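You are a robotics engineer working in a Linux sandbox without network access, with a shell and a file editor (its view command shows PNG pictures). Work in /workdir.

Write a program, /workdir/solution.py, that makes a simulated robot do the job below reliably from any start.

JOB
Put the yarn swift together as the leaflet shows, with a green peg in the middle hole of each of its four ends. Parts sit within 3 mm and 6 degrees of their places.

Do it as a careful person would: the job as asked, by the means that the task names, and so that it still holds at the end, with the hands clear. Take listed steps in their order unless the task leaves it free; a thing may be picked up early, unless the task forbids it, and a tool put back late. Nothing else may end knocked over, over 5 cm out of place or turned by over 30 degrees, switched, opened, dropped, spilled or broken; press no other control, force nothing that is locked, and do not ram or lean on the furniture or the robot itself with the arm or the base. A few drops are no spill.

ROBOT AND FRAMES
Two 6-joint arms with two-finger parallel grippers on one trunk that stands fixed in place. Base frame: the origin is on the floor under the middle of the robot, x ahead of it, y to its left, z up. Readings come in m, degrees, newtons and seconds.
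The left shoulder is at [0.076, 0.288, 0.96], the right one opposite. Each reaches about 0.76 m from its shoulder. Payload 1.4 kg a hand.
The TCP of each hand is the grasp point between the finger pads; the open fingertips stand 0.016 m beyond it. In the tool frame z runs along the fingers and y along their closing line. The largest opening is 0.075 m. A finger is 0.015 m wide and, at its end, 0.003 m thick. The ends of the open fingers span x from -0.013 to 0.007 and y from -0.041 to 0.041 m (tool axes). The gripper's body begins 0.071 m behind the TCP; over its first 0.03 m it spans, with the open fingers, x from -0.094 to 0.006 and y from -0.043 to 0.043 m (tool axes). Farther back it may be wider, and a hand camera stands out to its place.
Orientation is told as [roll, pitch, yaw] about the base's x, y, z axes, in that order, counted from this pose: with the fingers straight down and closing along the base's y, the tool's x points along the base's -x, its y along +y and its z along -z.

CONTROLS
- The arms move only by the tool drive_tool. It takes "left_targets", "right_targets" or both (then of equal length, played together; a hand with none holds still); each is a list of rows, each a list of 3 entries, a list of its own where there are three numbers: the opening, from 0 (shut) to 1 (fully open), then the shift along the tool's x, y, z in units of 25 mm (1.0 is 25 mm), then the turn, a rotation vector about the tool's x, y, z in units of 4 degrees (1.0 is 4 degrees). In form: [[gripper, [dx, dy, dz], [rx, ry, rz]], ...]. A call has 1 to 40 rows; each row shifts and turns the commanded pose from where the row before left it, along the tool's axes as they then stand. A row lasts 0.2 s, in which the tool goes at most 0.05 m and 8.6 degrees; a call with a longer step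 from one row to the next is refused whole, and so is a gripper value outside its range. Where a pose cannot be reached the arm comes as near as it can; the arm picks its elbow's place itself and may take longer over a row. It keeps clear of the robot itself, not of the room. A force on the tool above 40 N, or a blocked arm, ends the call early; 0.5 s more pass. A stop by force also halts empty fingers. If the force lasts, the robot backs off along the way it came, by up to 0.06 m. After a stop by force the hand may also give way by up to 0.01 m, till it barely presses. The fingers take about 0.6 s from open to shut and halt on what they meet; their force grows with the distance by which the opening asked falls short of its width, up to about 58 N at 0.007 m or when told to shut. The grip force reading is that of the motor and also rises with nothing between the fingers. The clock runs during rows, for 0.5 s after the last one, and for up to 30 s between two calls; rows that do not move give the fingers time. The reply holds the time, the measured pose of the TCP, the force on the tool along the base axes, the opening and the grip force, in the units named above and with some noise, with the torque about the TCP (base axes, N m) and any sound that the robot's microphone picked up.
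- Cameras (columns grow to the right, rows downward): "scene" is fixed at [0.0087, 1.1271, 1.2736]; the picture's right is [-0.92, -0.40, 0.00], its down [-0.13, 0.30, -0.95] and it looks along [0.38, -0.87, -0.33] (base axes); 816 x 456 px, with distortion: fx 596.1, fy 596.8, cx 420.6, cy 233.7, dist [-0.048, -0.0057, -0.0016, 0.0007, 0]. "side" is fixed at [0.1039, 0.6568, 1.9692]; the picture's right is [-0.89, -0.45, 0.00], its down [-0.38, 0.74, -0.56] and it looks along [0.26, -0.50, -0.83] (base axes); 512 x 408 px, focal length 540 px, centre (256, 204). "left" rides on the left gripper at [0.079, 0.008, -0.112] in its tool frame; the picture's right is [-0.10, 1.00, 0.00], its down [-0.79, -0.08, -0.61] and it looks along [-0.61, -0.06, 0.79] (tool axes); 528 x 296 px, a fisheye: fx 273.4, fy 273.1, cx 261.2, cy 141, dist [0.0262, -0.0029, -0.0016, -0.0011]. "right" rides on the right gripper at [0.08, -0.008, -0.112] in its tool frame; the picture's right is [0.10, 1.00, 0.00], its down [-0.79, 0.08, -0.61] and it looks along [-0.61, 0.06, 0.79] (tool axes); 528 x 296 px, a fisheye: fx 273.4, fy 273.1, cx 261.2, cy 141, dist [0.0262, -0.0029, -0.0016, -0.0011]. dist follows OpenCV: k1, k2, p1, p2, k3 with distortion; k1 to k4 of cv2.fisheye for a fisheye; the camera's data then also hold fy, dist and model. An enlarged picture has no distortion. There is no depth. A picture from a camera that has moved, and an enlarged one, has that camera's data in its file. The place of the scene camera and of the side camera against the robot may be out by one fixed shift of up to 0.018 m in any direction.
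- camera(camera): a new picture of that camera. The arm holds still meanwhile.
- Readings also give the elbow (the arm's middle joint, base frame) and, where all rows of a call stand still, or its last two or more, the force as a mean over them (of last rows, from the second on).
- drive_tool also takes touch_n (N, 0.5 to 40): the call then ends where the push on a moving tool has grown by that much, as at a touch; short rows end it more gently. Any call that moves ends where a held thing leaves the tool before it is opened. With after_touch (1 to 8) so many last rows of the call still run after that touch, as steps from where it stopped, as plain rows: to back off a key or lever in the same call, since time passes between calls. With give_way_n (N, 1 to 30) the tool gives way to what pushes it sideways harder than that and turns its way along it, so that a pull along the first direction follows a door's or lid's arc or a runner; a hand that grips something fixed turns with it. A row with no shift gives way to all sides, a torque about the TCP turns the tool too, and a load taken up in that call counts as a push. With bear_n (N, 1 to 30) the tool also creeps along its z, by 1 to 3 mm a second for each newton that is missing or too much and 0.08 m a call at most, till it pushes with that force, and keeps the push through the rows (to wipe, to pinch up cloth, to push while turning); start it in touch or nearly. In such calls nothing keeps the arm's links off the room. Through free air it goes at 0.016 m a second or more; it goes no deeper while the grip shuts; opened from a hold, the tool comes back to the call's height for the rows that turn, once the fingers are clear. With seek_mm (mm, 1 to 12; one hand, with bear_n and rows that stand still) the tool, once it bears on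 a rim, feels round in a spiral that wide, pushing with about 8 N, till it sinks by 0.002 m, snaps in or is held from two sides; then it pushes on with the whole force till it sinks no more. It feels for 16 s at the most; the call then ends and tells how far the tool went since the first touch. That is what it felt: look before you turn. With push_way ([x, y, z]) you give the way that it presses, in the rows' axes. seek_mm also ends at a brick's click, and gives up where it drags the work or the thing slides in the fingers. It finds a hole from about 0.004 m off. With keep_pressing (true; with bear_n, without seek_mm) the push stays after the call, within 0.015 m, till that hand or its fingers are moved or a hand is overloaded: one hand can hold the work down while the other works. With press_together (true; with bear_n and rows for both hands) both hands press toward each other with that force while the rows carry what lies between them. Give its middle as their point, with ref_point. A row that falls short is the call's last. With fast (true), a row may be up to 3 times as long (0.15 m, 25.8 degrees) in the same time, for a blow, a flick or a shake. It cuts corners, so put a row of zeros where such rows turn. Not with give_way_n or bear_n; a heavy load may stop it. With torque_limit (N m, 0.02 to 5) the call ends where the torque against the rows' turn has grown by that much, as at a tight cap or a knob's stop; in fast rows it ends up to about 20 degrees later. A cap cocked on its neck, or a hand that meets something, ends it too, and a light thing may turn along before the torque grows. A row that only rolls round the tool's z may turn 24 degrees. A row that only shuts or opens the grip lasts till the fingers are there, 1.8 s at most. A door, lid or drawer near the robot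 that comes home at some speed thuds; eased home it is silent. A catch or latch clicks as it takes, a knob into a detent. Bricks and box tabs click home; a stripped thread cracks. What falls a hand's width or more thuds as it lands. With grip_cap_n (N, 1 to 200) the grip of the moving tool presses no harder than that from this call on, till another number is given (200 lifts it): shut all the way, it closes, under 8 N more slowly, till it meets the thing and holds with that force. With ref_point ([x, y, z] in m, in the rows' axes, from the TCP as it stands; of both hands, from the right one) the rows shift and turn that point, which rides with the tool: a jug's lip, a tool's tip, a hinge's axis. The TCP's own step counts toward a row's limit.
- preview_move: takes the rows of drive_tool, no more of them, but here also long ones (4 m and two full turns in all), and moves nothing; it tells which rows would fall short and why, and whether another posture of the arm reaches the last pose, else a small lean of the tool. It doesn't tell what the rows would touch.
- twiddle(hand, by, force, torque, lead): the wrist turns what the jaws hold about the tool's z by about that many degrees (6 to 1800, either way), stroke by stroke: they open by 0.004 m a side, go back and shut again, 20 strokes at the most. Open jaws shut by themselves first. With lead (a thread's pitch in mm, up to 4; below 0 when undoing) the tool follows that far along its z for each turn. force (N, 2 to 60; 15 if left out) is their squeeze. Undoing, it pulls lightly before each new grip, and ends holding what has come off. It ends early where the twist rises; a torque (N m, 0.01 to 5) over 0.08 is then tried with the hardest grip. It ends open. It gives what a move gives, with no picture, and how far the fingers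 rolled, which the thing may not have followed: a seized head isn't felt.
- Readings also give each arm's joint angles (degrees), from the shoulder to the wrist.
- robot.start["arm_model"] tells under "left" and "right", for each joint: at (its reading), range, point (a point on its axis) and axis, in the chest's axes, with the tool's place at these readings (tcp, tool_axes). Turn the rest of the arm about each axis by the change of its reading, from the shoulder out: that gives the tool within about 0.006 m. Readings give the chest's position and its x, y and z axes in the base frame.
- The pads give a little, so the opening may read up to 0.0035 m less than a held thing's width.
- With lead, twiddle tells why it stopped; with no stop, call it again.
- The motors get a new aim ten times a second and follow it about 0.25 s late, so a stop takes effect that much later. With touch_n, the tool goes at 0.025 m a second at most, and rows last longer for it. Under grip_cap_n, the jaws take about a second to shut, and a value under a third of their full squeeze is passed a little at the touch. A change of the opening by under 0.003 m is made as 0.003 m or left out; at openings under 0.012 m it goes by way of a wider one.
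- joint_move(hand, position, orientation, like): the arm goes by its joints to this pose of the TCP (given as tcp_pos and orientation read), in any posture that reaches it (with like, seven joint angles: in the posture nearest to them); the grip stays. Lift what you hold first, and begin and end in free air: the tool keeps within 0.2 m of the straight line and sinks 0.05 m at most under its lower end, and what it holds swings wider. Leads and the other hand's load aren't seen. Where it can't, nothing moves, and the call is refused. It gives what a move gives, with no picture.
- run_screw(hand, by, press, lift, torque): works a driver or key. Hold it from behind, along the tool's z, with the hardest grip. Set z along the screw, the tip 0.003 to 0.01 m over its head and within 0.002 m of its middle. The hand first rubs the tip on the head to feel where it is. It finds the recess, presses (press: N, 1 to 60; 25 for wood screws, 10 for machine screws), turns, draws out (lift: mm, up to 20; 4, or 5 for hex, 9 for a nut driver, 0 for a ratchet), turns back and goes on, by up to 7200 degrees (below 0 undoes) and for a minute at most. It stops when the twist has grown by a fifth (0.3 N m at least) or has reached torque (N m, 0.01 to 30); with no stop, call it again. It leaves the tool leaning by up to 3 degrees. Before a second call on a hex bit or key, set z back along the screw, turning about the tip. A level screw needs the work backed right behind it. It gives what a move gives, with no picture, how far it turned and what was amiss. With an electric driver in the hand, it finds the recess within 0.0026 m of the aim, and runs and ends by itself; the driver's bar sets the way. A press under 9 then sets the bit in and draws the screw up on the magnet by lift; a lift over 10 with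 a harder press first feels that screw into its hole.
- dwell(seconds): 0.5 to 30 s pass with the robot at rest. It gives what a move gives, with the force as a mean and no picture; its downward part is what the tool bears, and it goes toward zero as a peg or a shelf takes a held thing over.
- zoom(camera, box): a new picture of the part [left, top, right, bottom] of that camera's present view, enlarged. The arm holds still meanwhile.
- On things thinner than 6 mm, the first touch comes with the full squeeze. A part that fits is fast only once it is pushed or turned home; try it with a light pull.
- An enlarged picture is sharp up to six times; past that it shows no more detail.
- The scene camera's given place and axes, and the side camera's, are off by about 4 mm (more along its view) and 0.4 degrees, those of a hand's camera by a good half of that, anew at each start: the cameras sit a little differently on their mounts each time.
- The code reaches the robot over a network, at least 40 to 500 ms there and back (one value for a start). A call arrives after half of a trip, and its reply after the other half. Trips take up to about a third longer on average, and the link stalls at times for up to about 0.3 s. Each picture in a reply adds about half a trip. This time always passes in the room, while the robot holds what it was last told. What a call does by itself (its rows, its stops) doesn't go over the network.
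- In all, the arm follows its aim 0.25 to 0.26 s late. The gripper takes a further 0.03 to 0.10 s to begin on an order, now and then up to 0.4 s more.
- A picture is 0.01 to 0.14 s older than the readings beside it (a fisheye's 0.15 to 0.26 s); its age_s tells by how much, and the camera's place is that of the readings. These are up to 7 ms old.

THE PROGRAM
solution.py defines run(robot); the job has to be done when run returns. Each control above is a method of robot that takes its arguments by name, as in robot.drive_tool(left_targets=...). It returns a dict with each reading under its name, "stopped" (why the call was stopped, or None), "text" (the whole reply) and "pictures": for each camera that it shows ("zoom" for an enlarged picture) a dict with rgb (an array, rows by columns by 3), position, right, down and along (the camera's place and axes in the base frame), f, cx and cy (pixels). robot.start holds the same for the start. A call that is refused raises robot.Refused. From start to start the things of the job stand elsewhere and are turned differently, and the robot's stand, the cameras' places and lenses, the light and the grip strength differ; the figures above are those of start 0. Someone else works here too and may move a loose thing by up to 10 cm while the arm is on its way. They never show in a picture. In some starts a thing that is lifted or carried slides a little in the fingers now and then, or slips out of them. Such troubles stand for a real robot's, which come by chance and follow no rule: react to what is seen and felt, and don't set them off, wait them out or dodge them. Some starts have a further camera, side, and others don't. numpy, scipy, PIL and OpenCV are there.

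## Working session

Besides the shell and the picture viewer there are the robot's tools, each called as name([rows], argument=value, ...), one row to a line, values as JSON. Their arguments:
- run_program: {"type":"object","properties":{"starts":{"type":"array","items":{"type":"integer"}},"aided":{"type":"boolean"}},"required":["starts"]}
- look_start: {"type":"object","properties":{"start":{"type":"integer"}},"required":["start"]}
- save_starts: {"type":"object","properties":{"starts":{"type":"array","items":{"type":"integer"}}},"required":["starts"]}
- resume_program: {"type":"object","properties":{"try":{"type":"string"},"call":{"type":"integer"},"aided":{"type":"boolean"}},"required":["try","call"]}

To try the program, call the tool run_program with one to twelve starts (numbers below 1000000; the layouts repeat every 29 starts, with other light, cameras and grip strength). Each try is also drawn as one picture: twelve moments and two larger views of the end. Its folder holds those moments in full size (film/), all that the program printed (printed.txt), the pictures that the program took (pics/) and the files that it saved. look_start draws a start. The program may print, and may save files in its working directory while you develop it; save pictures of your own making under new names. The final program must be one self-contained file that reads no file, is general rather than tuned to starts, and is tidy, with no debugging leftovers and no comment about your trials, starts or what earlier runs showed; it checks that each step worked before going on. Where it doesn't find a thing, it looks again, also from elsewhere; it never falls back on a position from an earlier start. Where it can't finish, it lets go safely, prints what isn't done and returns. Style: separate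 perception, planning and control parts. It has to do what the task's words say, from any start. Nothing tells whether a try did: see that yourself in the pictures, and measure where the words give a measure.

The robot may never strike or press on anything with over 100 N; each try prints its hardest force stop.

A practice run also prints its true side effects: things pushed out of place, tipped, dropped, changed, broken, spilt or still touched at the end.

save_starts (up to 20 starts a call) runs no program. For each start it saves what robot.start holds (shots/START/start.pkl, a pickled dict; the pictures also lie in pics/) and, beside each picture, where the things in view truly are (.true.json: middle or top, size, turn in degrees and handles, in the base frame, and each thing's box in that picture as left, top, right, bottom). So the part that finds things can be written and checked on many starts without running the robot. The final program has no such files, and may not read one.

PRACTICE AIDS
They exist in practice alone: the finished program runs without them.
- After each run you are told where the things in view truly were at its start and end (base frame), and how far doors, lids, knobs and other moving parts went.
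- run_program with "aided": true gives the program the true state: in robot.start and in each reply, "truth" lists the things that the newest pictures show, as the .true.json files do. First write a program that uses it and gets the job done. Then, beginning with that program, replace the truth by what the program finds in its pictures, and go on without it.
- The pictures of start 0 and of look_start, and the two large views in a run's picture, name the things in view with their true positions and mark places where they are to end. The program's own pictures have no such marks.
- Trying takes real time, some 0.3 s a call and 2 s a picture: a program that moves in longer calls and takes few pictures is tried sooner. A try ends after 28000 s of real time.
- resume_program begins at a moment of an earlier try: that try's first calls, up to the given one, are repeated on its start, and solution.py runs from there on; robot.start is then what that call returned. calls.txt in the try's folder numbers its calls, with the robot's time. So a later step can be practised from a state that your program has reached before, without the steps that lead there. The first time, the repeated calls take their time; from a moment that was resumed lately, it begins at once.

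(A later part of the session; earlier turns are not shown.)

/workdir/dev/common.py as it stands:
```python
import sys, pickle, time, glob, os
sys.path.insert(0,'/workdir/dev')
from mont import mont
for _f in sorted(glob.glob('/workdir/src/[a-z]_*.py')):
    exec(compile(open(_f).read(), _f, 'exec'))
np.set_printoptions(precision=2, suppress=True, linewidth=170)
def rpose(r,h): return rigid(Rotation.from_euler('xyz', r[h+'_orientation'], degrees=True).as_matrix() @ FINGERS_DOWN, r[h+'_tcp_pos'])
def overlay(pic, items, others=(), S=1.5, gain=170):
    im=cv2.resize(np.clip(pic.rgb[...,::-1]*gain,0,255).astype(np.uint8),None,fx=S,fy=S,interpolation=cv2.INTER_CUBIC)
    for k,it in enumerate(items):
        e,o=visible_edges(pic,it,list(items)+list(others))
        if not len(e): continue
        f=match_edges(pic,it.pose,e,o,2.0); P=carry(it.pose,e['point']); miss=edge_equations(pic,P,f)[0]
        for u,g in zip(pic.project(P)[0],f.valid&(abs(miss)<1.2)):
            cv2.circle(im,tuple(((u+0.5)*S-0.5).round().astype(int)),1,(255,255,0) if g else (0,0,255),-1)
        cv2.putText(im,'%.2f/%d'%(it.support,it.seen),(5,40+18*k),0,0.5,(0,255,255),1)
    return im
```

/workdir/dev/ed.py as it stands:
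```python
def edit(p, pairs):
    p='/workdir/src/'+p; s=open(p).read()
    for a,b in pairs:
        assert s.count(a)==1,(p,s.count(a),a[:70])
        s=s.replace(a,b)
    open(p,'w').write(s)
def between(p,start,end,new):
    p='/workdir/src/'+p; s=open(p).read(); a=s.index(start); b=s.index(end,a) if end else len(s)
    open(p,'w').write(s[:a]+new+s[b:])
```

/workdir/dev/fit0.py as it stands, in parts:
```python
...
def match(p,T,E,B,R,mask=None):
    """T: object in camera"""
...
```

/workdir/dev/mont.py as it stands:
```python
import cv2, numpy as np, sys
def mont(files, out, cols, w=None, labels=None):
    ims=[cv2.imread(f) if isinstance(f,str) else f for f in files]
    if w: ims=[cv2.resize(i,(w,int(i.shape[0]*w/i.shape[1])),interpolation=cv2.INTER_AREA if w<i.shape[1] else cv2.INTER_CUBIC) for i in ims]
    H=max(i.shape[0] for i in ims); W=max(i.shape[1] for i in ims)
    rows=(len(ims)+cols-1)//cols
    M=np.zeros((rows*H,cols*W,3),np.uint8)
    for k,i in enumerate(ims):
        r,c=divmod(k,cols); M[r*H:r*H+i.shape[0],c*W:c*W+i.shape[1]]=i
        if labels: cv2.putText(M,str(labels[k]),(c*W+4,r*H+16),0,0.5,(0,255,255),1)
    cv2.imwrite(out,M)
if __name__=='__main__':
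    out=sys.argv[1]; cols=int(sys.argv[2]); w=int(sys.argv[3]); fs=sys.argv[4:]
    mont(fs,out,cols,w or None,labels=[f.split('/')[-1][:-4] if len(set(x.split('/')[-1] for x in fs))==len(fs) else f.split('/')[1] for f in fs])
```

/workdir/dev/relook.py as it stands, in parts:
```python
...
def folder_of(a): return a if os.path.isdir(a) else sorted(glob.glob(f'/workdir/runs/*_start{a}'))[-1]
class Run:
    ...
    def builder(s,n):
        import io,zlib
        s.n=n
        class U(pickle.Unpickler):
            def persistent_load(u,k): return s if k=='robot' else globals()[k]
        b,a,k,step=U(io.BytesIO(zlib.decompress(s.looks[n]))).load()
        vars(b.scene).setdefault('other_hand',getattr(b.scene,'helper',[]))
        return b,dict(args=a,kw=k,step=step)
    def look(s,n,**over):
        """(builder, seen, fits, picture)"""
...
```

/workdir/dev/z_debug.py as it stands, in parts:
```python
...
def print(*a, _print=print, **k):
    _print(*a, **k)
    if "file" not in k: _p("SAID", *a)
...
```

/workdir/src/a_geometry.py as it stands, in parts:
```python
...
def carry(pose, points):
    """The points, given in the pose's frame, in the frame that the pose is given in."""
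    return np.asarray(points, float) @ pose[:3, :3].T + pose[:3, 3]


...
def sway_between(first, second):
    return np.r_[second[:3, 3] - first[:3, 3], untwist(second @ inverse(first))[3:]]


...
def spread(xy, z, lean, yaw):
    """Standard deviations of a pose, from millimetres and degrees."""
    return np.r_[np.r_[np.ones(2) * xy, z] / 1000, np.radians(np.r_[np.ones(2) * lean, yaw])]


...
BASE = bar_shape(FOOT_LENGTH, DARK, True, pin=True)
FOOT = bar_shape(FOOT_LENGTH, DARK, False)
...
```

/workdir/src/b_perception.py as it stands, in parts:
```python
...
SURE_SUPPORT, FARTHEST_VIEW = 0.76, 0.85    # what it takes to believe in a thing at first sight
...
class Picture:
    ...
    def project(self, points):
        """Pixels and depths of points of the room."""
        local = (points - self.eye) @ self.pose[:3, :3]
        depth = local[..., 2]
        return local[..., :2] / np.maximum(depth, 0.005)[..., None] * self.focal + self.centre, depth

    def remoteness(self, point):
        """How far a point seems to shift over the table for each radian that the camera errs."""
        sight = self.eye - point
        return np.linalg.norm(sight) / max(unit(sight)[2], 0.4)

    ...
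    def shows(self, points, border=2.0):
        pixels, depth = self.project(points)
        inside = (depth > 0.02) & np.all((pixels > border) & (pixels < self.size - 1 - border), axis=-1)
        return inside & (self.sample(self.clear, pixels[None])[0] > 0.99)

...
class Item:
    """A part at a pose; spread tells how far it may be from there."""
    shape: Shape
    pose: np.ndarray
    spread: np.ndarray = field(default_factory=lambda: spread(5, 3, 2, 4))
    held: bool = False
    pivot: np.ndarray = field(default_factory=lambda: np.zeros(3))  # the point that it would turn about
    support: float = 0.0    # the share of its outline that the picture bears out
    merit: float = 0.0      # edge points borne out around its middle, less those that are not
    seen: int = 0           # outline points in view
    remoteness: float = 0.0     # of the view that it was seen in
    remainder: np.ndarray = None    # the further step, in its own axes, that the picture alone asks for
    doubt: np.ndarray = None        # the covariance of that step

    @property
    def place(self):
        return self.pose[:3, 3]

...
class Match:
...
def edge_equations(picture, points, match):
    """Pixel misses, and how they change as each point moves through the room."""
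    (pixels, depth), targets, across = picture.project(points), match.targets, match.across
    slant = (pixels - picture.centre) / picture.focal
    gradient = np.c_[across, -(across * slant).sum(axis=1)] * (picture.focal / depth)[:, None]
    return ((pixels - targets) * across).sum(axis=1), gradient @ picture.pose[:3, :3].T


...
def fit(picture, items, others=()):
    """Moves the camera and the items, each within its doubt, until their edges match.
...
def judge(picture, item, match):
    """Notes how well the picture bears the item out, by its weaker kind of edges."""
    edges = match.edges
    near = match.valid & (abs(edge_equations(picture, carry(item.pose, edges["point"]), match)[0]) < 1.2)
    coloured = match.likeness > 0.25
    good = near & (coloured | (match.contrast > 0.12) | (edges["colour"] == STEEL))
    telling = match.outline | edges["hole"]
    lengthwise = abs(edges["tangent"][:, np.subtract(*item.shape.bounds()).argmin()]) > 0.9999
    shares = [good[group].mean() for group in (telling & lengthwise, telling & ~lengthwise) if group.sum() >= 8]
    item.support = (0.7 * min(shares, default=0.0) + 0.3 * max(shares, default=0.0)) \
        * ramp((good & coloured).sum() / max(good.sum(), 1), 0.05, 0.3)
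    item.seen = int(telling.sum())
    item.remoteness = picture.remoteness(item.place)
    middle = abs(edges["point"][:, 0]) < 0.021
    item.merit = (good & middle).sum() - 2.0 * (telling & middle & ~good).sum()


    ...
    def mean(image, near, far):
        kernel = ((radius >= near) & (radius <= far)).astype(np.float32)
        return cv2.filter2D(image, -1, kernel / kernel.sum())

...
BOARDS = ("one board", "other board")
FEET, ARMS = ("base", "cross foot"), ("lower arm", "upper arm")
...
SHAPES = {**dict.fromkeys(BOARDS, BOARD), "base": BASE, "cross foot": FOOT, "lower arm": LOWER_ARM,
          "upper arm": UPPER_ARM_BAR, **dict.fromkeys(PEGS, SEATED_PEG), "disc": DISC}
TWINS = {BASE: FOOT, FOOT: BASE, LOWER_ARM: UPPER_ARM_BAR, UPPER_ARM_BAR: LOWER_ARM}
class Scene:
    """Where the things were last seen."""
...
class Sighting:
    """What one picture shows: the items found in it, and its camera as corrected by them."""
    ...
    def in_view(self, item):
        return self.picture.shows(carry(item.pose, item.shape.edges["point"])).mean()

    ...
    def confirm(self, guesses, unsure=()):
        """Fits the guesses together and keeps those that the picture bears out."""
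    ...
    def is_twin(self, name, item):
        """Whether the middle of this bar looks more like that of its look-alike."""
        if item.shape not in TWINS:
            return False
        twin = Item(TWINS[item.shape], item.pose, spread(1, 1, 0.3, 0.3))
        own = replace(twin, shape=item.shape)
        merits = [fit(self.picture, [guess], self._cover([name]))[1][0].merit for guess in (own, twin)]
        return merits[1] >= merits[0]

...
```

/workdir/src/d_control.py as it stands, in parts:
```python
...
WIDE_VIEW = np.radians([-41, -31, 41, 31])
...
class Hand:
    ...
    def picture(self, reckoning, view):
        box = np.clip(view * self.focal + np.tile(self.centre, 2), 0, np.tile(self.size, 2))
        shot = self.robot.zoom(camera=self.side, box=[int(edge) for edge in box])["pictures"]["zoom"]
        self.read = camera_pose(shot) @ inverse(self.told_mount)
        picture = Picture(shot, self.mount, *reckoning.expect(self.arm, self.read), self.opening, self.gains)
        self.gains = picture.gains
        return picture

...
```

View /workdir/dev/m1.png

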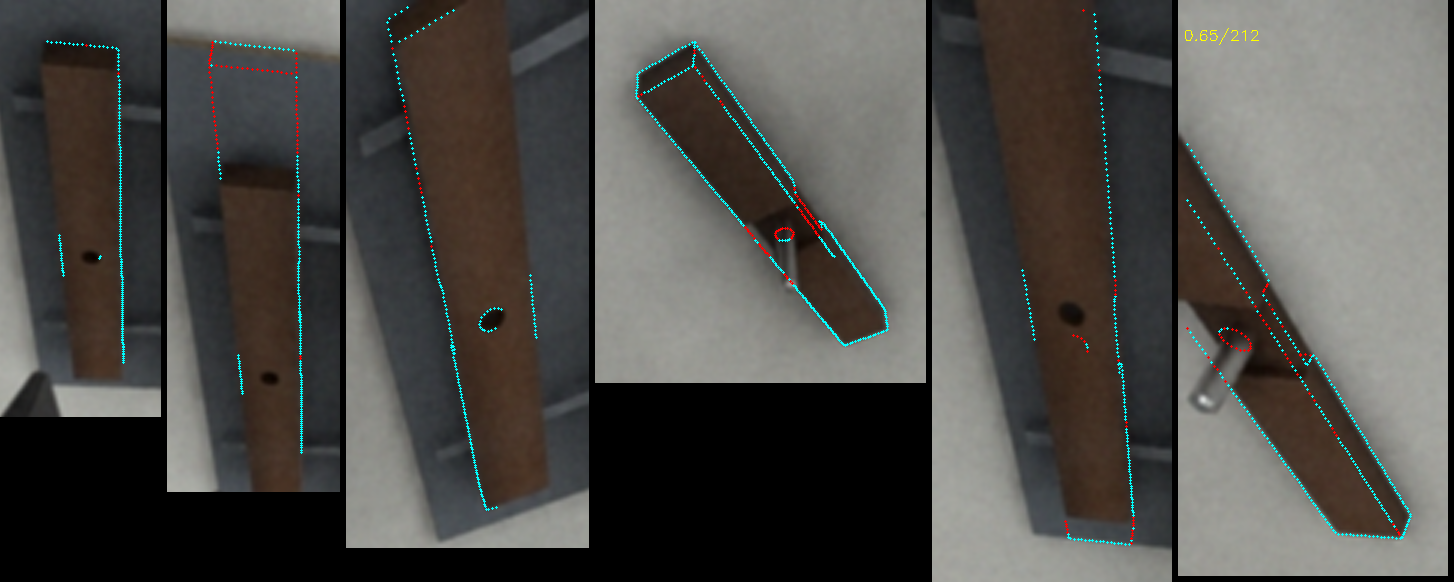

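```bash
cd /workdir/dev; cat > t95.py <<'EOF'
from relook import *
R=Run(folder_of(sys.argv[1])); ims=[]
nm={id(v):k for k,v in globals().items() if isinstance(v,Shape)}
b,seen,fits,q=R.look(int(sys.argv[2]))
for p,items,others,(v,res) in fits:
    if items[0].shape in (BASE,FOOT) and len(items)==1:
        i=res[0]; print(nm[id(i.shape)],'%.2f/%d merit %.0f'%(i.support,i.seen,i.merit),i.place*1000,items[0].spread[0],sway_between(p.tool,v.tool)/spread(1,1,1,1))
        if items[0].spread[0]<0.002:
            im=overlay(v,[i],others,S=4); u=(v.project(carry(i.pose,i.shape.edges['point']))[0]*4).clip(0,2100)
            x0,y0=np.maximum(u.min(0)-40,0).astype(int); x1,y1=(u.max(0)+40).astype(int); ims.append(im[y0:y1,x0:x1])
H=max(i.shape[0] for i in ims)
cv2.imwrite('m1.png',np.hstack([np.pad(i,((0,H-i.shape[0]),(0,6),(0,0))) for i in ims]))
EOF
python3 t95.py 174 6
```

```text
BASE 0.74/422 merit 17 [495.78 192.82 752.4 ] 0.1 [ 0.05 -0.03  0.22 -0.18  0.01  0.29]
BASE 0.74/422 merit 14 [495.45 192.67 752.63] 0.1 [ 0.06 -0.03  0.2  -0.17  0.01  0.22]
BASE 0.74/422 merit 17 [495.78 192.82 752.4 ] 0.1 [ 0.05 -0.03  0.22 -0.18  0.01  0.29]
BASE 0.67/422 merit -26 [519.3  189.92 756.96] 0.1 [-0.1  -0.04 -0.33 -0.14 -0.09  0.58]
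BASE 0.83/423 merit 63 [490.09 194.39 764.57] 0.1 [ 0.14 -0.01 -0.09 -0.06  0.07 -0.08]
BASE 0.83/423 merit 63 [490.09 194.39 764.57] 0.1 [ 0.14 -0.01 -0.09 -0.06  0.07 -0.08]
BASE 0.84/423 merit 77 [490.07 194.38 764.67] 0.001 [ 0.29  0.17 -0.2  -0.06  0.03  0.01]
FOOT 0.94/318 merit 64 [490.09 194.4  764.53] 0.001 [-0.09 -0.07 -0.   -0.   -0.02 -0.06]
BASE 0.63/423 merit -11 [439.86 207.34 763.61] 0.1 [ 0.08 -0.02 -0.16  0.04  0.04  0.05]
BASE 0.62/423 merit -16 [439.77 207.17 763.64] 0.1 [ 0.09 -0.02 -0.17  0.04  0.04 -0.01]
BASE 0.63/423 merit -11 [439.86 207.34 763.61] 0.1 [ 0.08 -0.02 -0.16  0.04  0.04  0.05]
FOOT 0.86/170 merit 29 [502.36 191.55 758.8 ] 0.1 [ 0.03 -0.02 -0.08  0.02 -0.    0.06]
FOOT 0.99/148 merit 43 [491.75 193.91 759.3 ] 0.1 [-0.   -0.   -0.09 -0.    0.   -0.  ]
FOOT 0.99/148 merit 43 [491.75 193.91 759.3 ] 0.1 [-0.   -0.   -0.09 -0.    0.   -0.  ]
FOOT 0.72/201 merit 25 [440.97 206.39 758.83] 0.1 [ 0.01 -0.01 -0.05  0.03  0.01  0.04]
FOOT 0.38/142 merit 15 [469.07 199.04 756.81] 0.1 [ 0.    0.    0.08 -0.    0.02 -0.  ]
FOOT 0.72/201 merit 25 [440.97 206.39 758.83] 0.1 [ 0.01 -0.01 -0.05  0.03  0.01  0.04]
```

View /workdir/dev/m1.png

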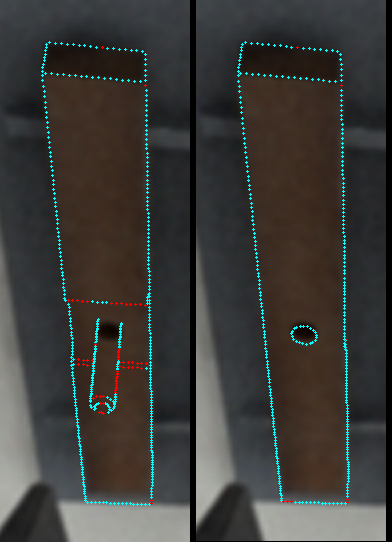

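```bash
cd /workdir/dev; cat > t96.py <<'EOF'
"""collects survey views of bars, for the look-alike test"""
from relook import *
import io,zlib
out=[]
folders=sorted(glob.glob('/workdir/runs/04[5-9]_start*')+glob.glob('/workdir/runs/05[04589]_start*'))[int(sys.argv[1])::2]
for f in folders:
    try: R=Run(f)
    except Exception as e: continue
    steps=sorted(-k for k in R.looks if k<0)
    if not steps or steps[0]<6: continue
    try:
        known=R.builder(-steps[0])[0].scene.things
    except Exception as e: print(f,e); continue
    for n in [k for k in sorted(R.looks) if 0<k<=steps[0]][:8]:
        b,L=R.builder(n)
        p=b.hand.picture(b.reckoning,WIDE_VIEW); sc=Scene(); sc.things={k:Item(v.shape,v.pose) for k,v in known.items()}
        for name in (*FEET,*ARMS):
            s=Sighting(p,sc); g=replace(sc.things[name],spread=spread(100,8,(0.5,2),15))
            if s.in_view(g)<0.7 or p.remoteness(g.place)>FARTHEST_VIEW: continue
            s.confirm({name:g})
            if name in s.items and s.items[name].support>0.7 and s.picture.shows(s.items[name].place[None])[0]:
                out.append((f,n,name,s.picture.pose,s.picture.tool,s.picture.doubt,s.items[name].pose,{k:v.pose for k,v in known.items()}))
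pickle.dump(out,open(f'twins{sys.argv[1]}.pkl','wb')); print(len(out))
EOF
(time python3 t96.py 0) 2>&1 | tail -5 & python3 t96.py 1 | tail -3; wait
```

```text
287
276

real	2m27.611s
user	2m28.113s
sys	0m0.805s
```

```bash
cd /workdir/dev; cat > t97.py <<'EOF'
from relook import *
S=pickle.load(open('twins0.pkl','rb'))+pickle.load(open('twins1.pkl','rb'))
S=S[int(sys.argv[1])::2]
G=fit.__globals__; inner=G['judge']; last=[]
def spy(picture,item,match):
    inner(picture,item,match); e=match.edges
    near=match.valid&(abs(edge_equations(picture,carry(item.pose,e['point']),match)[0])<1.2)
    last[:]=[dict(support=item.support,merit=item.merit,near=near,contrast=match.contrast,like=match.likeness,outline=match.outline,hole=e['hole'],colour=e['colour'],point=e['point'],tangent=e['tangent'],valid=match.valid)]
G['judge']=spy
out=[]; R=None
def both(p,name,pose,things):
    others=[Item(SHAPES[k],v) for k,v in things.items() if k!=name and k not in BOARDS]; r=[]
    for sh in (SHAPES[name],TWINS[SHAPES[name]]):
        fit(p,[Item(sh,pose,spread(1,1,0.3,0.3))],others); r.append(last[0])
    return r
for f,n,name,cam,tool,doubt,pose,things in S:
    if R is None or R.folder!=f: R=Run(f)
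    b,L=R.builder(n); p=b.hand.picture(b.reckoning,WIDE_VIEW); p.pose,p.tool,p.doubt=cam,tool,doubt
    out.append((f[14:],n,name,p.remoteness(pose[:3,3]),both(p,name,pose,things)))
if sys.argv[1]=='0':
    R=Run(folder_of('174')); b,seen,fits,q=R.look(6); pose=b.scene.things['base'].pose
    out.append(('174',6,'cross foot',q.remoteness(pose[:3,3]),both(q,'cross foot',pose,{})))
pickle.dump(out,open(f'twd{sys.argv[1]}.pkl','wb'))
EOF
python3 t97.py 0 & python3 t97.py 1; wait
cat > t98.py <<'EOF'
from common import *
D=pickle.load(open('twd0.pkl','rb'))+pickle.load(open('twd1.pkl','rb'))
def parts(m):
    mid=abs(m['point'][:,0])<0.021; tell=m['outline']|m['hole']; col=m['like']>0.25
    return mid,tell,col
def cur(m): return m['merit']
def sup(m): return 100*m['support']
def mk(c,pen,crease):
    def f(m):
        mid,tell,col=parts(m); good=m['near']&(m['contrast']>c)
        return (good&mid).sum()-pen*(tell&mid&~good).sum()-crease*(~tell&mid&~good).sum()
    return f
def wt(cap,off):
    def f(m):
        mid,tell,col=parts(m); return (m['near']*np.minimum(m['contrast'],cap)/cap-off)[mid].sum()
    return f
def fr(cap):
    def f(m):
        mid,tell,col=parts(m); return 100*(m['near']*np.minimum(m['contrast'],cap)/cap)[mid].mean()
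    return f
F={'cur':cur,'sup':sup,**{f'mk{c}/{p}/{k}':mk(c,p,k) for c in (0.05,0.07,0.1) for p,k in((2,0),(1,1),(2,1))},**{f'wt{c}/{o}':wt(c,o) for c in (0.1,0.15,0.25) for o in(0.4,0.5,0.6)},**{f'fr{c}':fr(c) for c in(0.1,0.15,0.25)}}
for k,f in F.items():
    s=''
    for name in (*FEET,*ARMS):
        d=np.array([f(r[0])-f(r[1]) for _,_,nm,_,r in D if nm==name]); s+=' | %s %d wrong %d min %4.0f p5 %4.0f med %4.0f'%(name[:2],len(d),(d<=0).sum(),d.min(),np.percentile(d,5),np.median(d))
    print('%-12s'%k,s)
EOF
python3 t98.py
```

```text
cur           | ba 223 wrong 0 min  139 p5  176 med  219 | cr 145 wrong 0 min   23 p5   57 med  148 | lo 106 wrong 0 min   77 p5   85 med  106 | up 90 wrong 0 min   70 p5   76 med  138
sup           | ba 223 wrong 0 min    7 p5   11 med   17 | cr 145 wrong 0 min    8 p5   17 med   29 | lo 106 wrong 0 min    3 p5    5 med    7 | up 90 wrong 0 min    6 p5    8 med   13
mk0.05/2/0    | ba 223 wrong 0 min  121 p5  164 med  206 | cr 145 wrong 0 min   93 p5  122 med  187 | lo 106 wrong 0 min   74 p5   85 med  106 | up 90 wrong 0 min   73 p5   76 med  136
mk0.05/1/1    | ba 223 wrong 0 min  108 p5  143 med  176 | cr 145 wrong 0 min   58 p5   85 med  132 | lo 106 wrong 0 min   48 p5   53 med   78 | up 90 wrong 0 min   75 p5   77 med  115
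mk0.05/2/1    | ba 223 wrong 0 min  102 p5  155 med  198 | cr 145 wrong 0 min  127 p5  161 med  229 | lo 106 wrong 0 min   60 p5   70 med  100 | up 90 wrong 0 min  107 p5  110 med  166
mk0.07/2/0    | ba 223 wrong 0 min  129 p5  164 med  209 | cr 145 wrong 0 min  150 p5  170 med  195 | lo 106 wrong 0 min   65 p5   77 med  104 | up 90 wrong 0 min   73 p5   76 med  136
mk0.07/1/1    | ba 223 wrong 0 min  112 p5  141 med  178 | cr 145 wrong 0 min  108 p5  123 med  138 | lo 106 wrong 0 min   43 p5   50 med   74 | up 90 wrong 0 min   76 p5   78 med  116
mk0.07/2/1    | ba 223 wrong 0 min  111 p5  152 med  204 | cr 145 wrong 0 min  193 p5  215 med  238 | lo 106 wrong 0 min   55 p5   62 med   95 | up 90 wrong 0 min  107 p5  110 med  168
mk0.1/2/0     | ba 223 wrong 0 min  135 p5  158 med  211 | cr 145 wrong 0 min  173 p5  180 med  200 | lo 106 wrong 0 min   51 p5   58 med  100 | up 90 wrong 0 min   74 p5   78 med  143
mk0.1/1/1     | ba 223 wrong 0 min  115 p5  132 med  174 | cr 145 wrong 0 min  125 p5  129 med  142 | lo 106 wrong 0 min   29 p5   37 med   68 | up 90 wrong 0 min   76 p5   79 med  122
mk0.1/2/1     | ba 223 wrong 0 min  119 p5  144 med  199 | cr 145 wrong 0 min  218 p5  224 med  244 | lo 106 wrong 0 min   34 p5   46 med   86 | up 90 wrong 0 min  108 p5  112 med  176
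wt0.1/0.4     | ba 223 wrong 0 min   72 p5   87 med  102 | cr 145 wrong 0 min   20 p5   26 med   47 | lo 106 wrong 0 min   28 p5   31 med   43 | up 90 wrong 0 min   32 p5   33 med   52
wt0.1/0.5     | ba 223 wrong 0 min   56 p5   71 med   87 | cr 145 wrong 0 min   35 p5   42 med   62 | lo 106 wrong 0 min   23 p5   26 med   38 | up 90 wrong 0 min   37 p5   39 med   58
wt0.1/0.6     | ba 223 wrong 0 min   41 p5   57 med   72 | cr 145 wrong 0 min   50 p5   57 med   77 | lo 106 wrong 0 min   18 p5   21 med   32 | up 90 wrong 0 min   43 p5   44 med   63
wt0.15/0.4    | ba 223 wrong 0 min   74 p5   83 med  101 | cr 145 wrong 0 min   31 p5   36 med   51 | lo 106 wrong 0 min   26 p5   28 med   41 | up 90 wrong 0 min   32 p5   34 med   55
wt0.15/0.5    | ba 223 wrong 0 min   58 p5   69 med   87 | cr 145 wrong 0 min   46 p5   51 med   66 | lo 106 wrong 0 min   20 p5   23 med   36 | up 90 wrong 0 min   38 p5   39 med   60
wt0.15/0.6    | ba 223 wrong 0 min   43 p5   55 med   72 | cr 145 wrong 0 min   60 p5   66 med   80 | lo 106 wrong 0 min   15 p5   18 med   30 | up 90 wrong 0 min   43 p5   45 med   65
wt0.25/0.4    | ba 223 wrong 0 min   63 p5   74 med   94 | cr 145 wrong 0 min   41 p5   44 med   54 | lo 106 wrong 0 min   23 p5   25 med   38 | up 90 wrong 0 min   33 p5   35 med   58
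wt0.25/0.5    | ba 223 wrong 0 min   47 p5   59 med   79 | cr 145 wrong 0 min   56 p5   59 med   69 | lo 106 wrong 0 min   17 p5   20 med   32 | up 90 wrong 0 min   39 p5   41 med   63
wt0.25/0.6    | ba 223 wrong 0 min   32 p5   45 med   64 | cr 145 wrong 0 min   71 p5   74 med   84 | lo 106 wrong 0 min   12 p5   14 med   27 | up 90 wrong 0 min   44 p5   46 med   68
fr0.1         | ba 223 wrong 0 min   12 p5   18 med   39 | cr 145 wrong 0 min   36 p5   44 med   59 | lo 106 wrong 0 min    9 p5   11 med   30 | up 90 wrong 0 min   48 p5   54 med   62
fr0.15        | ba 223 wrong 0 min   12 p5   19 med   43 | cr 145 wrong 0 min   31 p5   39 med   56 | lo 106 wrong 0 min    7 p5   10 med   29 | up 90 wrong 0 min   52 p5   56 med   63
fr0.25        | ba 223 wrong 0 min   12 p5   19 med   46 | cr 145 wrong 0 min   23 p5   32 med   45 | lo 106 wrong 0 min    6 p5    8 med   26 | up 90 wrong 0 min   56 p5   57 med   66
```

```bash
cd /workdir; cat > /tmp/e3.py <<'EOF'
import sys; sys.path.insert(0,'dev')
from ed import *
edit('b_perception.py',[
('''    middle = abs(edges["point"][:, 0]) < 0.021
    item.merit = (good & middle).sum() - 2.0 * (telling & middle & ~good).sum()
''','''    middle, plain = abs(edges["point"][:, 0]) < 0.021, near & (match.contrast > 0.07)
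    item.merit = (plain & middle).sum() - 2.0 * (telling & middle & ~plain).sum()
'''),
('''        """Whether the middle of this bar looks more like that of its look-alike."""
''','''        """Whether the middle of this bar could as well be that of its look-alike."""
'''),
('return merits[1] >= merits[0]','return merits[1] > merits[0] - 25'),
('# edge points borne out around its middle, less those that are not','# edge points that show plainly around its middle, less those that do not'),
])
EOF
python3 /tmp/e3.py; cd dev; python3 t95.py 174 6 | grep 0.001; cd ..; awk '/^STEP first/,/^END/' runs/059_start158/trace.txt | grep -v "jaw" | sed 's/ft[0-9]* \|ba[0-9]* \|di[0-9]* //g; s/lag\[[^]]*\]//' | cut -c1-170 | head -100
```

```text
BASE 0.84/423 merit -121 [490.07 194.38 764.67] 0.001 [ 0.29  0.17 -0.2  -0.06  0.03  0.01]
FOOT 0.94/318 merit 64 [490.09 194.4  764.53] 0.001 [-0.09 -0.07 -0.   -0.   -0.02 -0.06]
FOOT 0.85/317 merit 66 [490.04 195.44 762.45] 0.001 [ 0.07 -0.   -0.18 -0.01 -0.01  0.  ]
BASE 0.78/423 merit -122 [490.04 195.41 762.4 ] 0.001 [ 0.06  0.51  0.1  -0.1   0.03  0.06]
FOOT 0.84/317 merit 66 [489.88 195.29 762.52] 0.001 [ 0.15 -0.04 -0.16 -0.01  0.    0.  ]
BASE 0.76/423 merit -122 [489.88 195.26 762.48] 0.001 [ 0.09  0.45  0.06 -0.09  0.03  0.06]
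STEP first peg #332 seat [0.445 -0.098 0.788] yaw 90 errors [-0.1 -0.4 0.4 4.0 0.9 -1.0][18 -2 -2] [0.0 -0.0 0.1 -0.6 -0.3 1.4][-0 -1 1]
TAKE first peg #332 t=489.4 right tilt 20 x0 spins 0 300 cost 1 at [0.511 -0.348 0.764]
  #335 r p195 W[-1 -2] grasp[0.8 4.4 104.9][0.6 -0.5 0.4]
     nudge err[0.6 -0.1 -0.4]  F[-4 1 -0] w39.9
  #337 r p197 W[-1 -2] grasp[-0.1 -0.3 61.9][0.3 -0.3 -0.1]
     nudge err[1.6 0.3 1.9]  F[-0 -1 0] w39.9
  #339 r p194 W[-1 -2] grasp[1.5 -0.8 1.1][0.1 -0.1 0.1]
  #342 r p196 W[-1 -0] h13.4 m[61.9 -251.1] l0.7 t0.0 above12.2 dt[9.00 9.00]
   > steady letilt 20 spin 270
TAKE fourth peg #342 t=506.1 letilt 20 x0 spins 270 270 cost 0 at [0.444 0.112 0.788]
  #345 l p299 p499 lo99 up98 W[-1 -2]
     nudge err[0.3 1.1 0.6]  F[-2 0 1] w39.6
  #347 l p293 p499 lo99 up97 W[-0 -1]
     nudge err[1.1 -0.2 0.6]  F[-0 -1 1] w39.6
  #349 l p299 p495 lo99 up99 W[-0 -1]
  #352 l p299 p499 lo99 up95 W[-1 -3] h0.0 m[0.5 -0.1] l1.7 t0.0 above0.8 dt[-1.00 0.36] spin-3.3
     nudge err[1.3 0.2 1.6]  F[-0 1 0] w14.4
  #355 r p196 W[-0 -2] h43.9 m[-0.6 0.4] l0.5 t0.0 above43.3 dt[9.00 9.00] spin-3.3
  #356 r p195 W[-0 -2] h43.7 m[-0.6 0.3] l0.5 t0.0 above43.2 dt[9.00 9.00] spin-3.3
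SAID Trying again: the swiis not where it was.
   > recover
   > ease_off
  #358 l p299 p499 W[-3 -1] h0.6 m[0.9 -1.9] l2.3 t0.0 above1.3 hand[-0.4 0.1 3.0][0.3 2.9 0.3] dt[9.00 9.00] spin-3.3
   > let_go
  #362 r p193 W[-1 -2] h60.0 m[-1.8 1.4] l0.7 t0.0 above59.4 dt[9.00 9.00] spin-3.3
   > search_swift
  #364 r p198 W[2 -1] h203.8 m[-103.8 76.6] l5.3 t0.0 above204.8 dt[9.00 9.00] spin-3.3
  #365 r p198 p299 lo97 up99 W[-0 -3] h204.2 m[-127.4 -61.6] l4.9 t0.0 above204.2 dt[-0.27 -0.12] spin3.7 SWIFT[0.460 0.034]y-88
  #368 r p194 p299 lo96 up98 W[-1 -2] h205.4 m[-90.6 -58.9] l5.3 t0.0 above205.7 dt[-0.20 -0.16] spin3.7
  #370 r p192 p294 p399 lo90 up98 W[0 -3] h191.9 m[-152.9 -94.0] l10.2 t0.0 above191.1 dt[-0.39 0.00] spin2.7
  #372 r p198 p299 lo95 up98 W[1 -2] h190.2 m[-88.8 -0.2] l9.7 t0.0 above190.1 dt[-0.16 -0.01] spin3.6
   > lose fourth peg [566.2 45.0 788.0]
   > lose third peg [451.7 139.6 788.0]
   > search_swift
  #374 r p193 p299 lo95 up98 W[1 -2] h206.3 m[-89.5 -56.6] l4.8 t0.0 above205.6 dt[-0.61 0.05] spin4.4
     nudge err[0.7 0.0 -0.1]  F[1 -1 0] w14.4
  #377 r p198 p299 lo97 up97 W[0 -2] h39.8 m[0.6 -1.8] l0.3 t0.0 above40.0 dt[-0.30 -0.01] spin3.8
   > plug_in
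  #378 r p199 lo78 up92 W[0 -2] h39.9 m[0.6 -1.7] l0.1 t0.0 above40.1 dt[0.19 -0.08] spin3.6
     nudge err[-0.6 0.7 1.1]  F[0 1 0] w14.4
  #380 r p192 up91 W[-0 -1] h23.8 m[-0.1 0.3] l0.1 t0.0 above24.0 dt[9.00 -0.09] spin3.8
     nudge err[0.1 -0.6 -2.1]  F[0 0 0] w14.4
  #382 r p197 lo81 up92 W[0 -2] h16.9 m[-0.5 0.4] l0.2 t0.0 above17.1 dt[-0.12 -0.10] spin3.5
     nudge err[0.2 1.2 1.1]  F[-1 -1 -0] w14.4
  #384 r p191 lo79 up91 W[-0 -2] h16.6 m[1.0 0.1] l0.2 t0.0 above16.9 dt[-0.14 -0.14] spin3.6
     nudge err[0.6 -0.1 0.2]  F[1 1 0] w14.4
  #386 r p195 lo85 up93 W[0 -2] h16.0 m[-0.4 0.1] l0.3 t0.0 above16.0 dt[-0.15 0.06] spin3.4
     nudge err[-0.4 0.0 -2.5]  F[-0 -0 0] w14.4
  #388 r p198 up92 W[-0 -2] h12.6 m[-0.2 -0.3] l0.2 t0.0 above12.8 dt[9.00 -0.10] spin3.5
     nudge err[0.3 -0.5 -0.2]  F[1 -0 -0] w14.4
  #390 r p193 lo97 up93 W[-0 -2] h9.2 m[-0.5 -0.0] l0.2 t0.0 above9.4 dt[-0.08 -0.13] spin3.7
     nudge err[0.2 0.0 0.9]  F[1 1 0] w14.4
  #392 r p199 lo81 up92 W[-2 -0] h7.1 m[0.1 0.0] l0.3 t0.0 above7.4 dt[-0.05 -0.09] spin1.5
     nudge err[0.5 -0.6 0.0]  F[-1 -0 -0] w14.4
  #394 r p198 lo76 up92 W[-1 -0] h4.4 m[0.1 -0.0] l0.1 t0.0 above4.6 dt[0.01 -0.12]
     nudge err[0.2 0.2 -0.1]  F[-0 -1 1] w14.4
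  #396 r p186 lo78 up93 W[-1 -1] h2.0 m[-0.0 -0.0] l0.2 t0.0 above2.1 dt[0.05 -0.07]
   > let_go
  #399 r p188 p298 lo90 up97 W[-1 -1] h-0.6 m[0.5 -0.1] l0.3 t0.0
  #402 r p197 p299 lo95 up96 W[-1 -3] h0.7 m[0.0 -0.1] l1.1 t0.0
STEP fourth peg #402 seat [0.566 0.038 0.788] yaw 2 errors [0.0 -0.4 0.4 4.0 0.9 -1.0][18 -2 -3] [-0.1 -0.3 0.3 -0.5 -0.2 1.5][-1 -0 -1]
   > search fourth peg
  #405 l p199 p299 lo94 up96 p491 W[-1 -2]
      p4[0.531 0.021 0.751]y130l89.9
SAID Not finished: the fourth peg is out of reach. Not in place: third peg, fourth peg.
END real 1408s cpu 128s calls 406
```

```bash
cd /workdir/dev; cat rat.py; python3 rat.py 158 340 366; sed -n '345,362p' ../runs/059_start158/calls.txt | cut -c1-200; python3 relook.py s158 349 352 355 356 358 362
```

```text
"""rat.py START from to : compact view of the swift's true state per call, beside the trace"""
from relook import *
import re
R=Run(folder_of(sys.argv[1])); tr={}
pend=[]
for line in open(R.folder+'/trace.txt'):
    m=re.match(r'  #(\d+) ',line)
    if m:
        h=re.search(r' h-?\d.*',line); tr[int(m[1])]=(' '.join(pend),h[0][:60] if h else ''); pend=[]
    elif re.match(r' +(>|stir|press|jaw)|STEP|TAKE|SAID',line): pend.append(' '.join(line.split()[:3]).replace('> ',''))
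for n in range(int(sys.argv[2]),min(int(sys.argv[3]),len(R.calls))+1):
    c=R.calls[n-1]; T=R.truth(n)
    b=[t for t in T if t['name'].endswith('base')]
    if not b: continue
    b=b[0]; o=np.array(b['centre'])
    arms=[t for t in T if t['name'].endswith('swift arm')]
    pegs=[t for t in T if 'yarn peg' in t['name'] and np.linalg.norm((t['centre']-o)[:2])<0.2]
    pegs.sort(key=lambda t:np.arctan2(*(t['centre']-o)[1::-1]))
    F=c[2].get('left_force') if 'left_targets' in c[1] else c[2].get('right_force') if 'right_targets' in c[1] else None
    print(n,c[0][0],'%6s'%(c[2].get('time_s') or ''),'b%d,%d'%tuple(np.round(o[:2]*1000)),' '.join('a%d/%d/%d'%(round(t['centre'][2]*1000)-779,t['yaw'],min(t['tilt'],180-t['tilt'])) for t in arms),
       ' '.join('p%d/%d/%d'%(round(t['centre'][2]*1000)-822,t['yaw'],t['tilt']) for t in pegs), *tr.get(n,''))
340 d  504.0 b445,9 a0/-180/0 a0/-90/0 p0/-46/0 p0/-47/0 p0/-61/0
341 d  506.1 b445,9 a0/-180/0 a0/-90/0 p0/-46/0 p0/-47/0 p0/-61/0
342 z        b445,9 a0/-180/0 a0/-90/0 p0/-46/0 p0/-47/0 p0/-61/0 jaw 0 ->  h13.4 m[61.9 -251.1] l0.7 t0.0 above12.2 dt[9.00 9.00]
343 d  508.3 b445,9 a0/-180/0 a0/-90/0 p0/-46/0 p0/-47/0 p0/-61/0
344 d  512.2 b445,9 a0/-180/0 a0/-90/0 p0/-46/0 p0/-47/0 p0/-61/0
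345 z        b445,9 a0/-180/0 a0/-90/0 p0/-46/0 p0/-47/0 p0/-61/0 steady left TAKE fourth peg jaw 40 -> 
346 d  515.3 b445,9 a0/-180/0 a0/-90/0 p0/-46/0 p0/-47/0 p0/-61/0
347 z        b445,9 a0/-180/0 a0/-90/0 p0/-46/0 p0/-47/0 p0/-61/0  
348 d  518.7 b445,9 a0/-180/0 a0/-90/0 p0/-46/0 p0/-47/0 p0/-61/0
349 z        b445,9 a0/-180/0 a0/-90/0 p0/-46/0 p0/-47/0 p0/-61/0  
350 d  522.1 b437,10 a1/175/0 a1/-95/1 p1/-61/3 p2/-57/1 p1/-59/1
351 d  523.1 b434,11 a0/175/1 a0/-95/1 p2/-39/1 p2/-57/1 p-1/-62/2
352 z        b434,11 a0/175/1 a0/-95/1 p3/-39/2 p2/-57/1 p-1/-62/2 jaw soft ->  h0.0 m[0.5 -0.1] l1.7 t0.0 above0.8 dt[-1.00 0.36] spin-3.3
353 d  528.4 b453,10 a0/-175/0 a0/-85/1 p0/-74/3 p118/-69/1 p4/-29/4 p3/-56/0
354 d  530.3 b455,10 a1/-174/2 a2/-84/2 p0/-118/1 p43/-69/0 p3/-26/5 p3/-56/1
355 z        b455,10 a0/-174/1 a0/-85/0 p1/-140/1 p43/-69/0 p1/-27/2 p3/-56/1   h43.9 m[-0.6 0.4] l0.5 t0.0 above43.3 dt[9.00 9.00] spin-3.
356 z        b445,10 a5/-179/4 a6/-90/3 p43/-69/0 p6/-29/6 p3/-56/0 p5/-168/5   h43.7 m[-0.6 0.3] l0.5 t0.0 above43.2 dt[9.00 9.00] spin-3.
357 d  536.1 b450,9 a0/-177/1 a0/-87/1 p0/149/2 p58/-69/0 p0/-33/2 p3/-56/1
358 z        b450,9 a1/-176/2 a1/-86/2 p5/151/1 p58/-69/0 p-3/-6/4 p3/-56/1 SAID Trying again: recover ease_off  h0.6 m[0.9 -1.9] l2.3 t0.0 above1.3 hand[-0.4 0.1 3.0][0.3 
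359 d  538.7 b452,18 a1/-144/3 a1/-54/2 p7/-176/1 p58/-69/0 p-1/8/4 p1/2/1
360 d  541.1 b460,29 a1/-117/2 a1/-26/2 p-2/120/4 p58/-69/0 p6/75/4 p-2/31/2
361 d  545.1 b461,37 a0/-85/0 a0/5/0 p-66/155/100 p59/-69/0 p0/152/0 p-26/-145/90
362 z        b461,37 a0/-85/0 a0/5/0 p-66/155/100 p59/-69/0 p0/152/0 p-26/-145/90 let_go jaw 40 ->  h60.0 m[-1.8 1.4] l0.7 t0.0 above59.4 dt[9.00 9.00] spin-3.
363 d  550.6 b461,37 a0/-85/0 a0/5/0 p-66/155/100 p0/152/0 p-26/-145/90
364 z        b461,37 a0/-85/0 a0/5/0 p-66/155/100 p0/152/0 p-26/-145/90 search_swift  h203.8 m[-103.8 76.6] l5.3 t0.0 above204.8 dt[9.00 9.00] sp
365 z        b461,37 a0/-85/0 a0/5/0 p-66/155/100 p0/152/0 p-26/-145/90   h204.2 m[-127.4 -61.6] l4.9 t0.0 above204.2 dt[-0.27 -0.12]
366 d  563.0 b461,37 a0/-85/0 a0/5/0 p-66/155/100 p0/152/0 p-26/-145/90
345 512.4 s zoom
346 515.3 s drive_tool
347 515.5 s zoom
348 518.7 s drive_tool
349 518.9 s zoom
350 522.1 s drive_tool
351 523.1 s drive_tool
352 523.3 s zoom
353 528.4 s drive_tool
354 530.3 s drive_tool
355 530.5 s zoom
356 532.8 s zoom
357 536.1 s drive_tool
358 536.3 s zoom
359 538.7 s drive_tool
360 541.1 s drive_tool
361 545.1 s drive_tool
362 545.2 s zoom
349 ['base', 'cross foot', 'fourth peg', 'lower arm', 'second peg', 'upper arm'] 2 0.95/101 1.00/73 0.95/227 0.96/72 1.00/174 0.99/278 1.00/9 | 0.97/101 1.00/73 0.95/227 1.00/73 1.00/174 0.99/278
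352 ['fourth peg', 'lower arm', 'second peg', 'upper arm'] 10 0.20/150 | 0.98/87 | 0.42/101 0.80/74 0.00/7 0.17/230 0.30/263 0.00/153 | 0.40/94 0.52/62 1.00/8 0.99/237 0.98/251 1.00/184 | 0.40/94 1.00/184 1.00/85 0.53/62 0.99/237 0.98/251 1.00/8 | 0.99/184 1.00/85 0.99/237 0.95/258
355 ['first peg'] 15 0.96/131 | 0.96/132 | 0.28/139 0.03/101 0.00/6 0.07/208 0.17/431 0.00/69 | 0.48/124 0.37/101 0.60/10 0.19/210 0.21/407 0.22/179 | 0.53/124 0.96/131 0.19/179 0.39/100 0.19/208 0.20/410 0.60/10 | 0.96/131
356 ['first peg'] 15 0.95/131 | 0.96/131 | 0.13/132 0.01/99 0.00/8 0.07/240 0.11/419 0.00/60 | 0.30/117 0.09/100 0.00/9 0.09/237 0.20/404 0.23/165 | 0.26/118 0.95/131 0.23/165 0.09/100 0.10/235 0.20/404 0.00/9 | 0.95/131
358 ['fourth peg', 'second peg'] 5 1.00/84 | 0.40/106 0.01/66 0.00/6 0.11/232 0.17/263 0.00/185 | 0.18/108 0.00/80 0.00/9 0.34/237 0.44/318 1.00/117 | 0.19/108 1.00/117 1.00/84 0.00/80 0.34/237 0.44/317 0.00/9 | 1.00/117 1.00/84
362 ['first peg'] 18 0.93/132 | 0.93/132 | 0.01/130 0.00/98 0.50/8 0.11/238 0.11/437 0.00/113 0.00/229 | 0.38/127 0.22/94 0.00/8 0.13/241 0.16/428 0.00/182 0.17/228 | 0.37/127 0.93/132 0.00/183 0.17/228 0.18/95 0.14/242 0.17/428 0.00/9 | 0.93/132
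```

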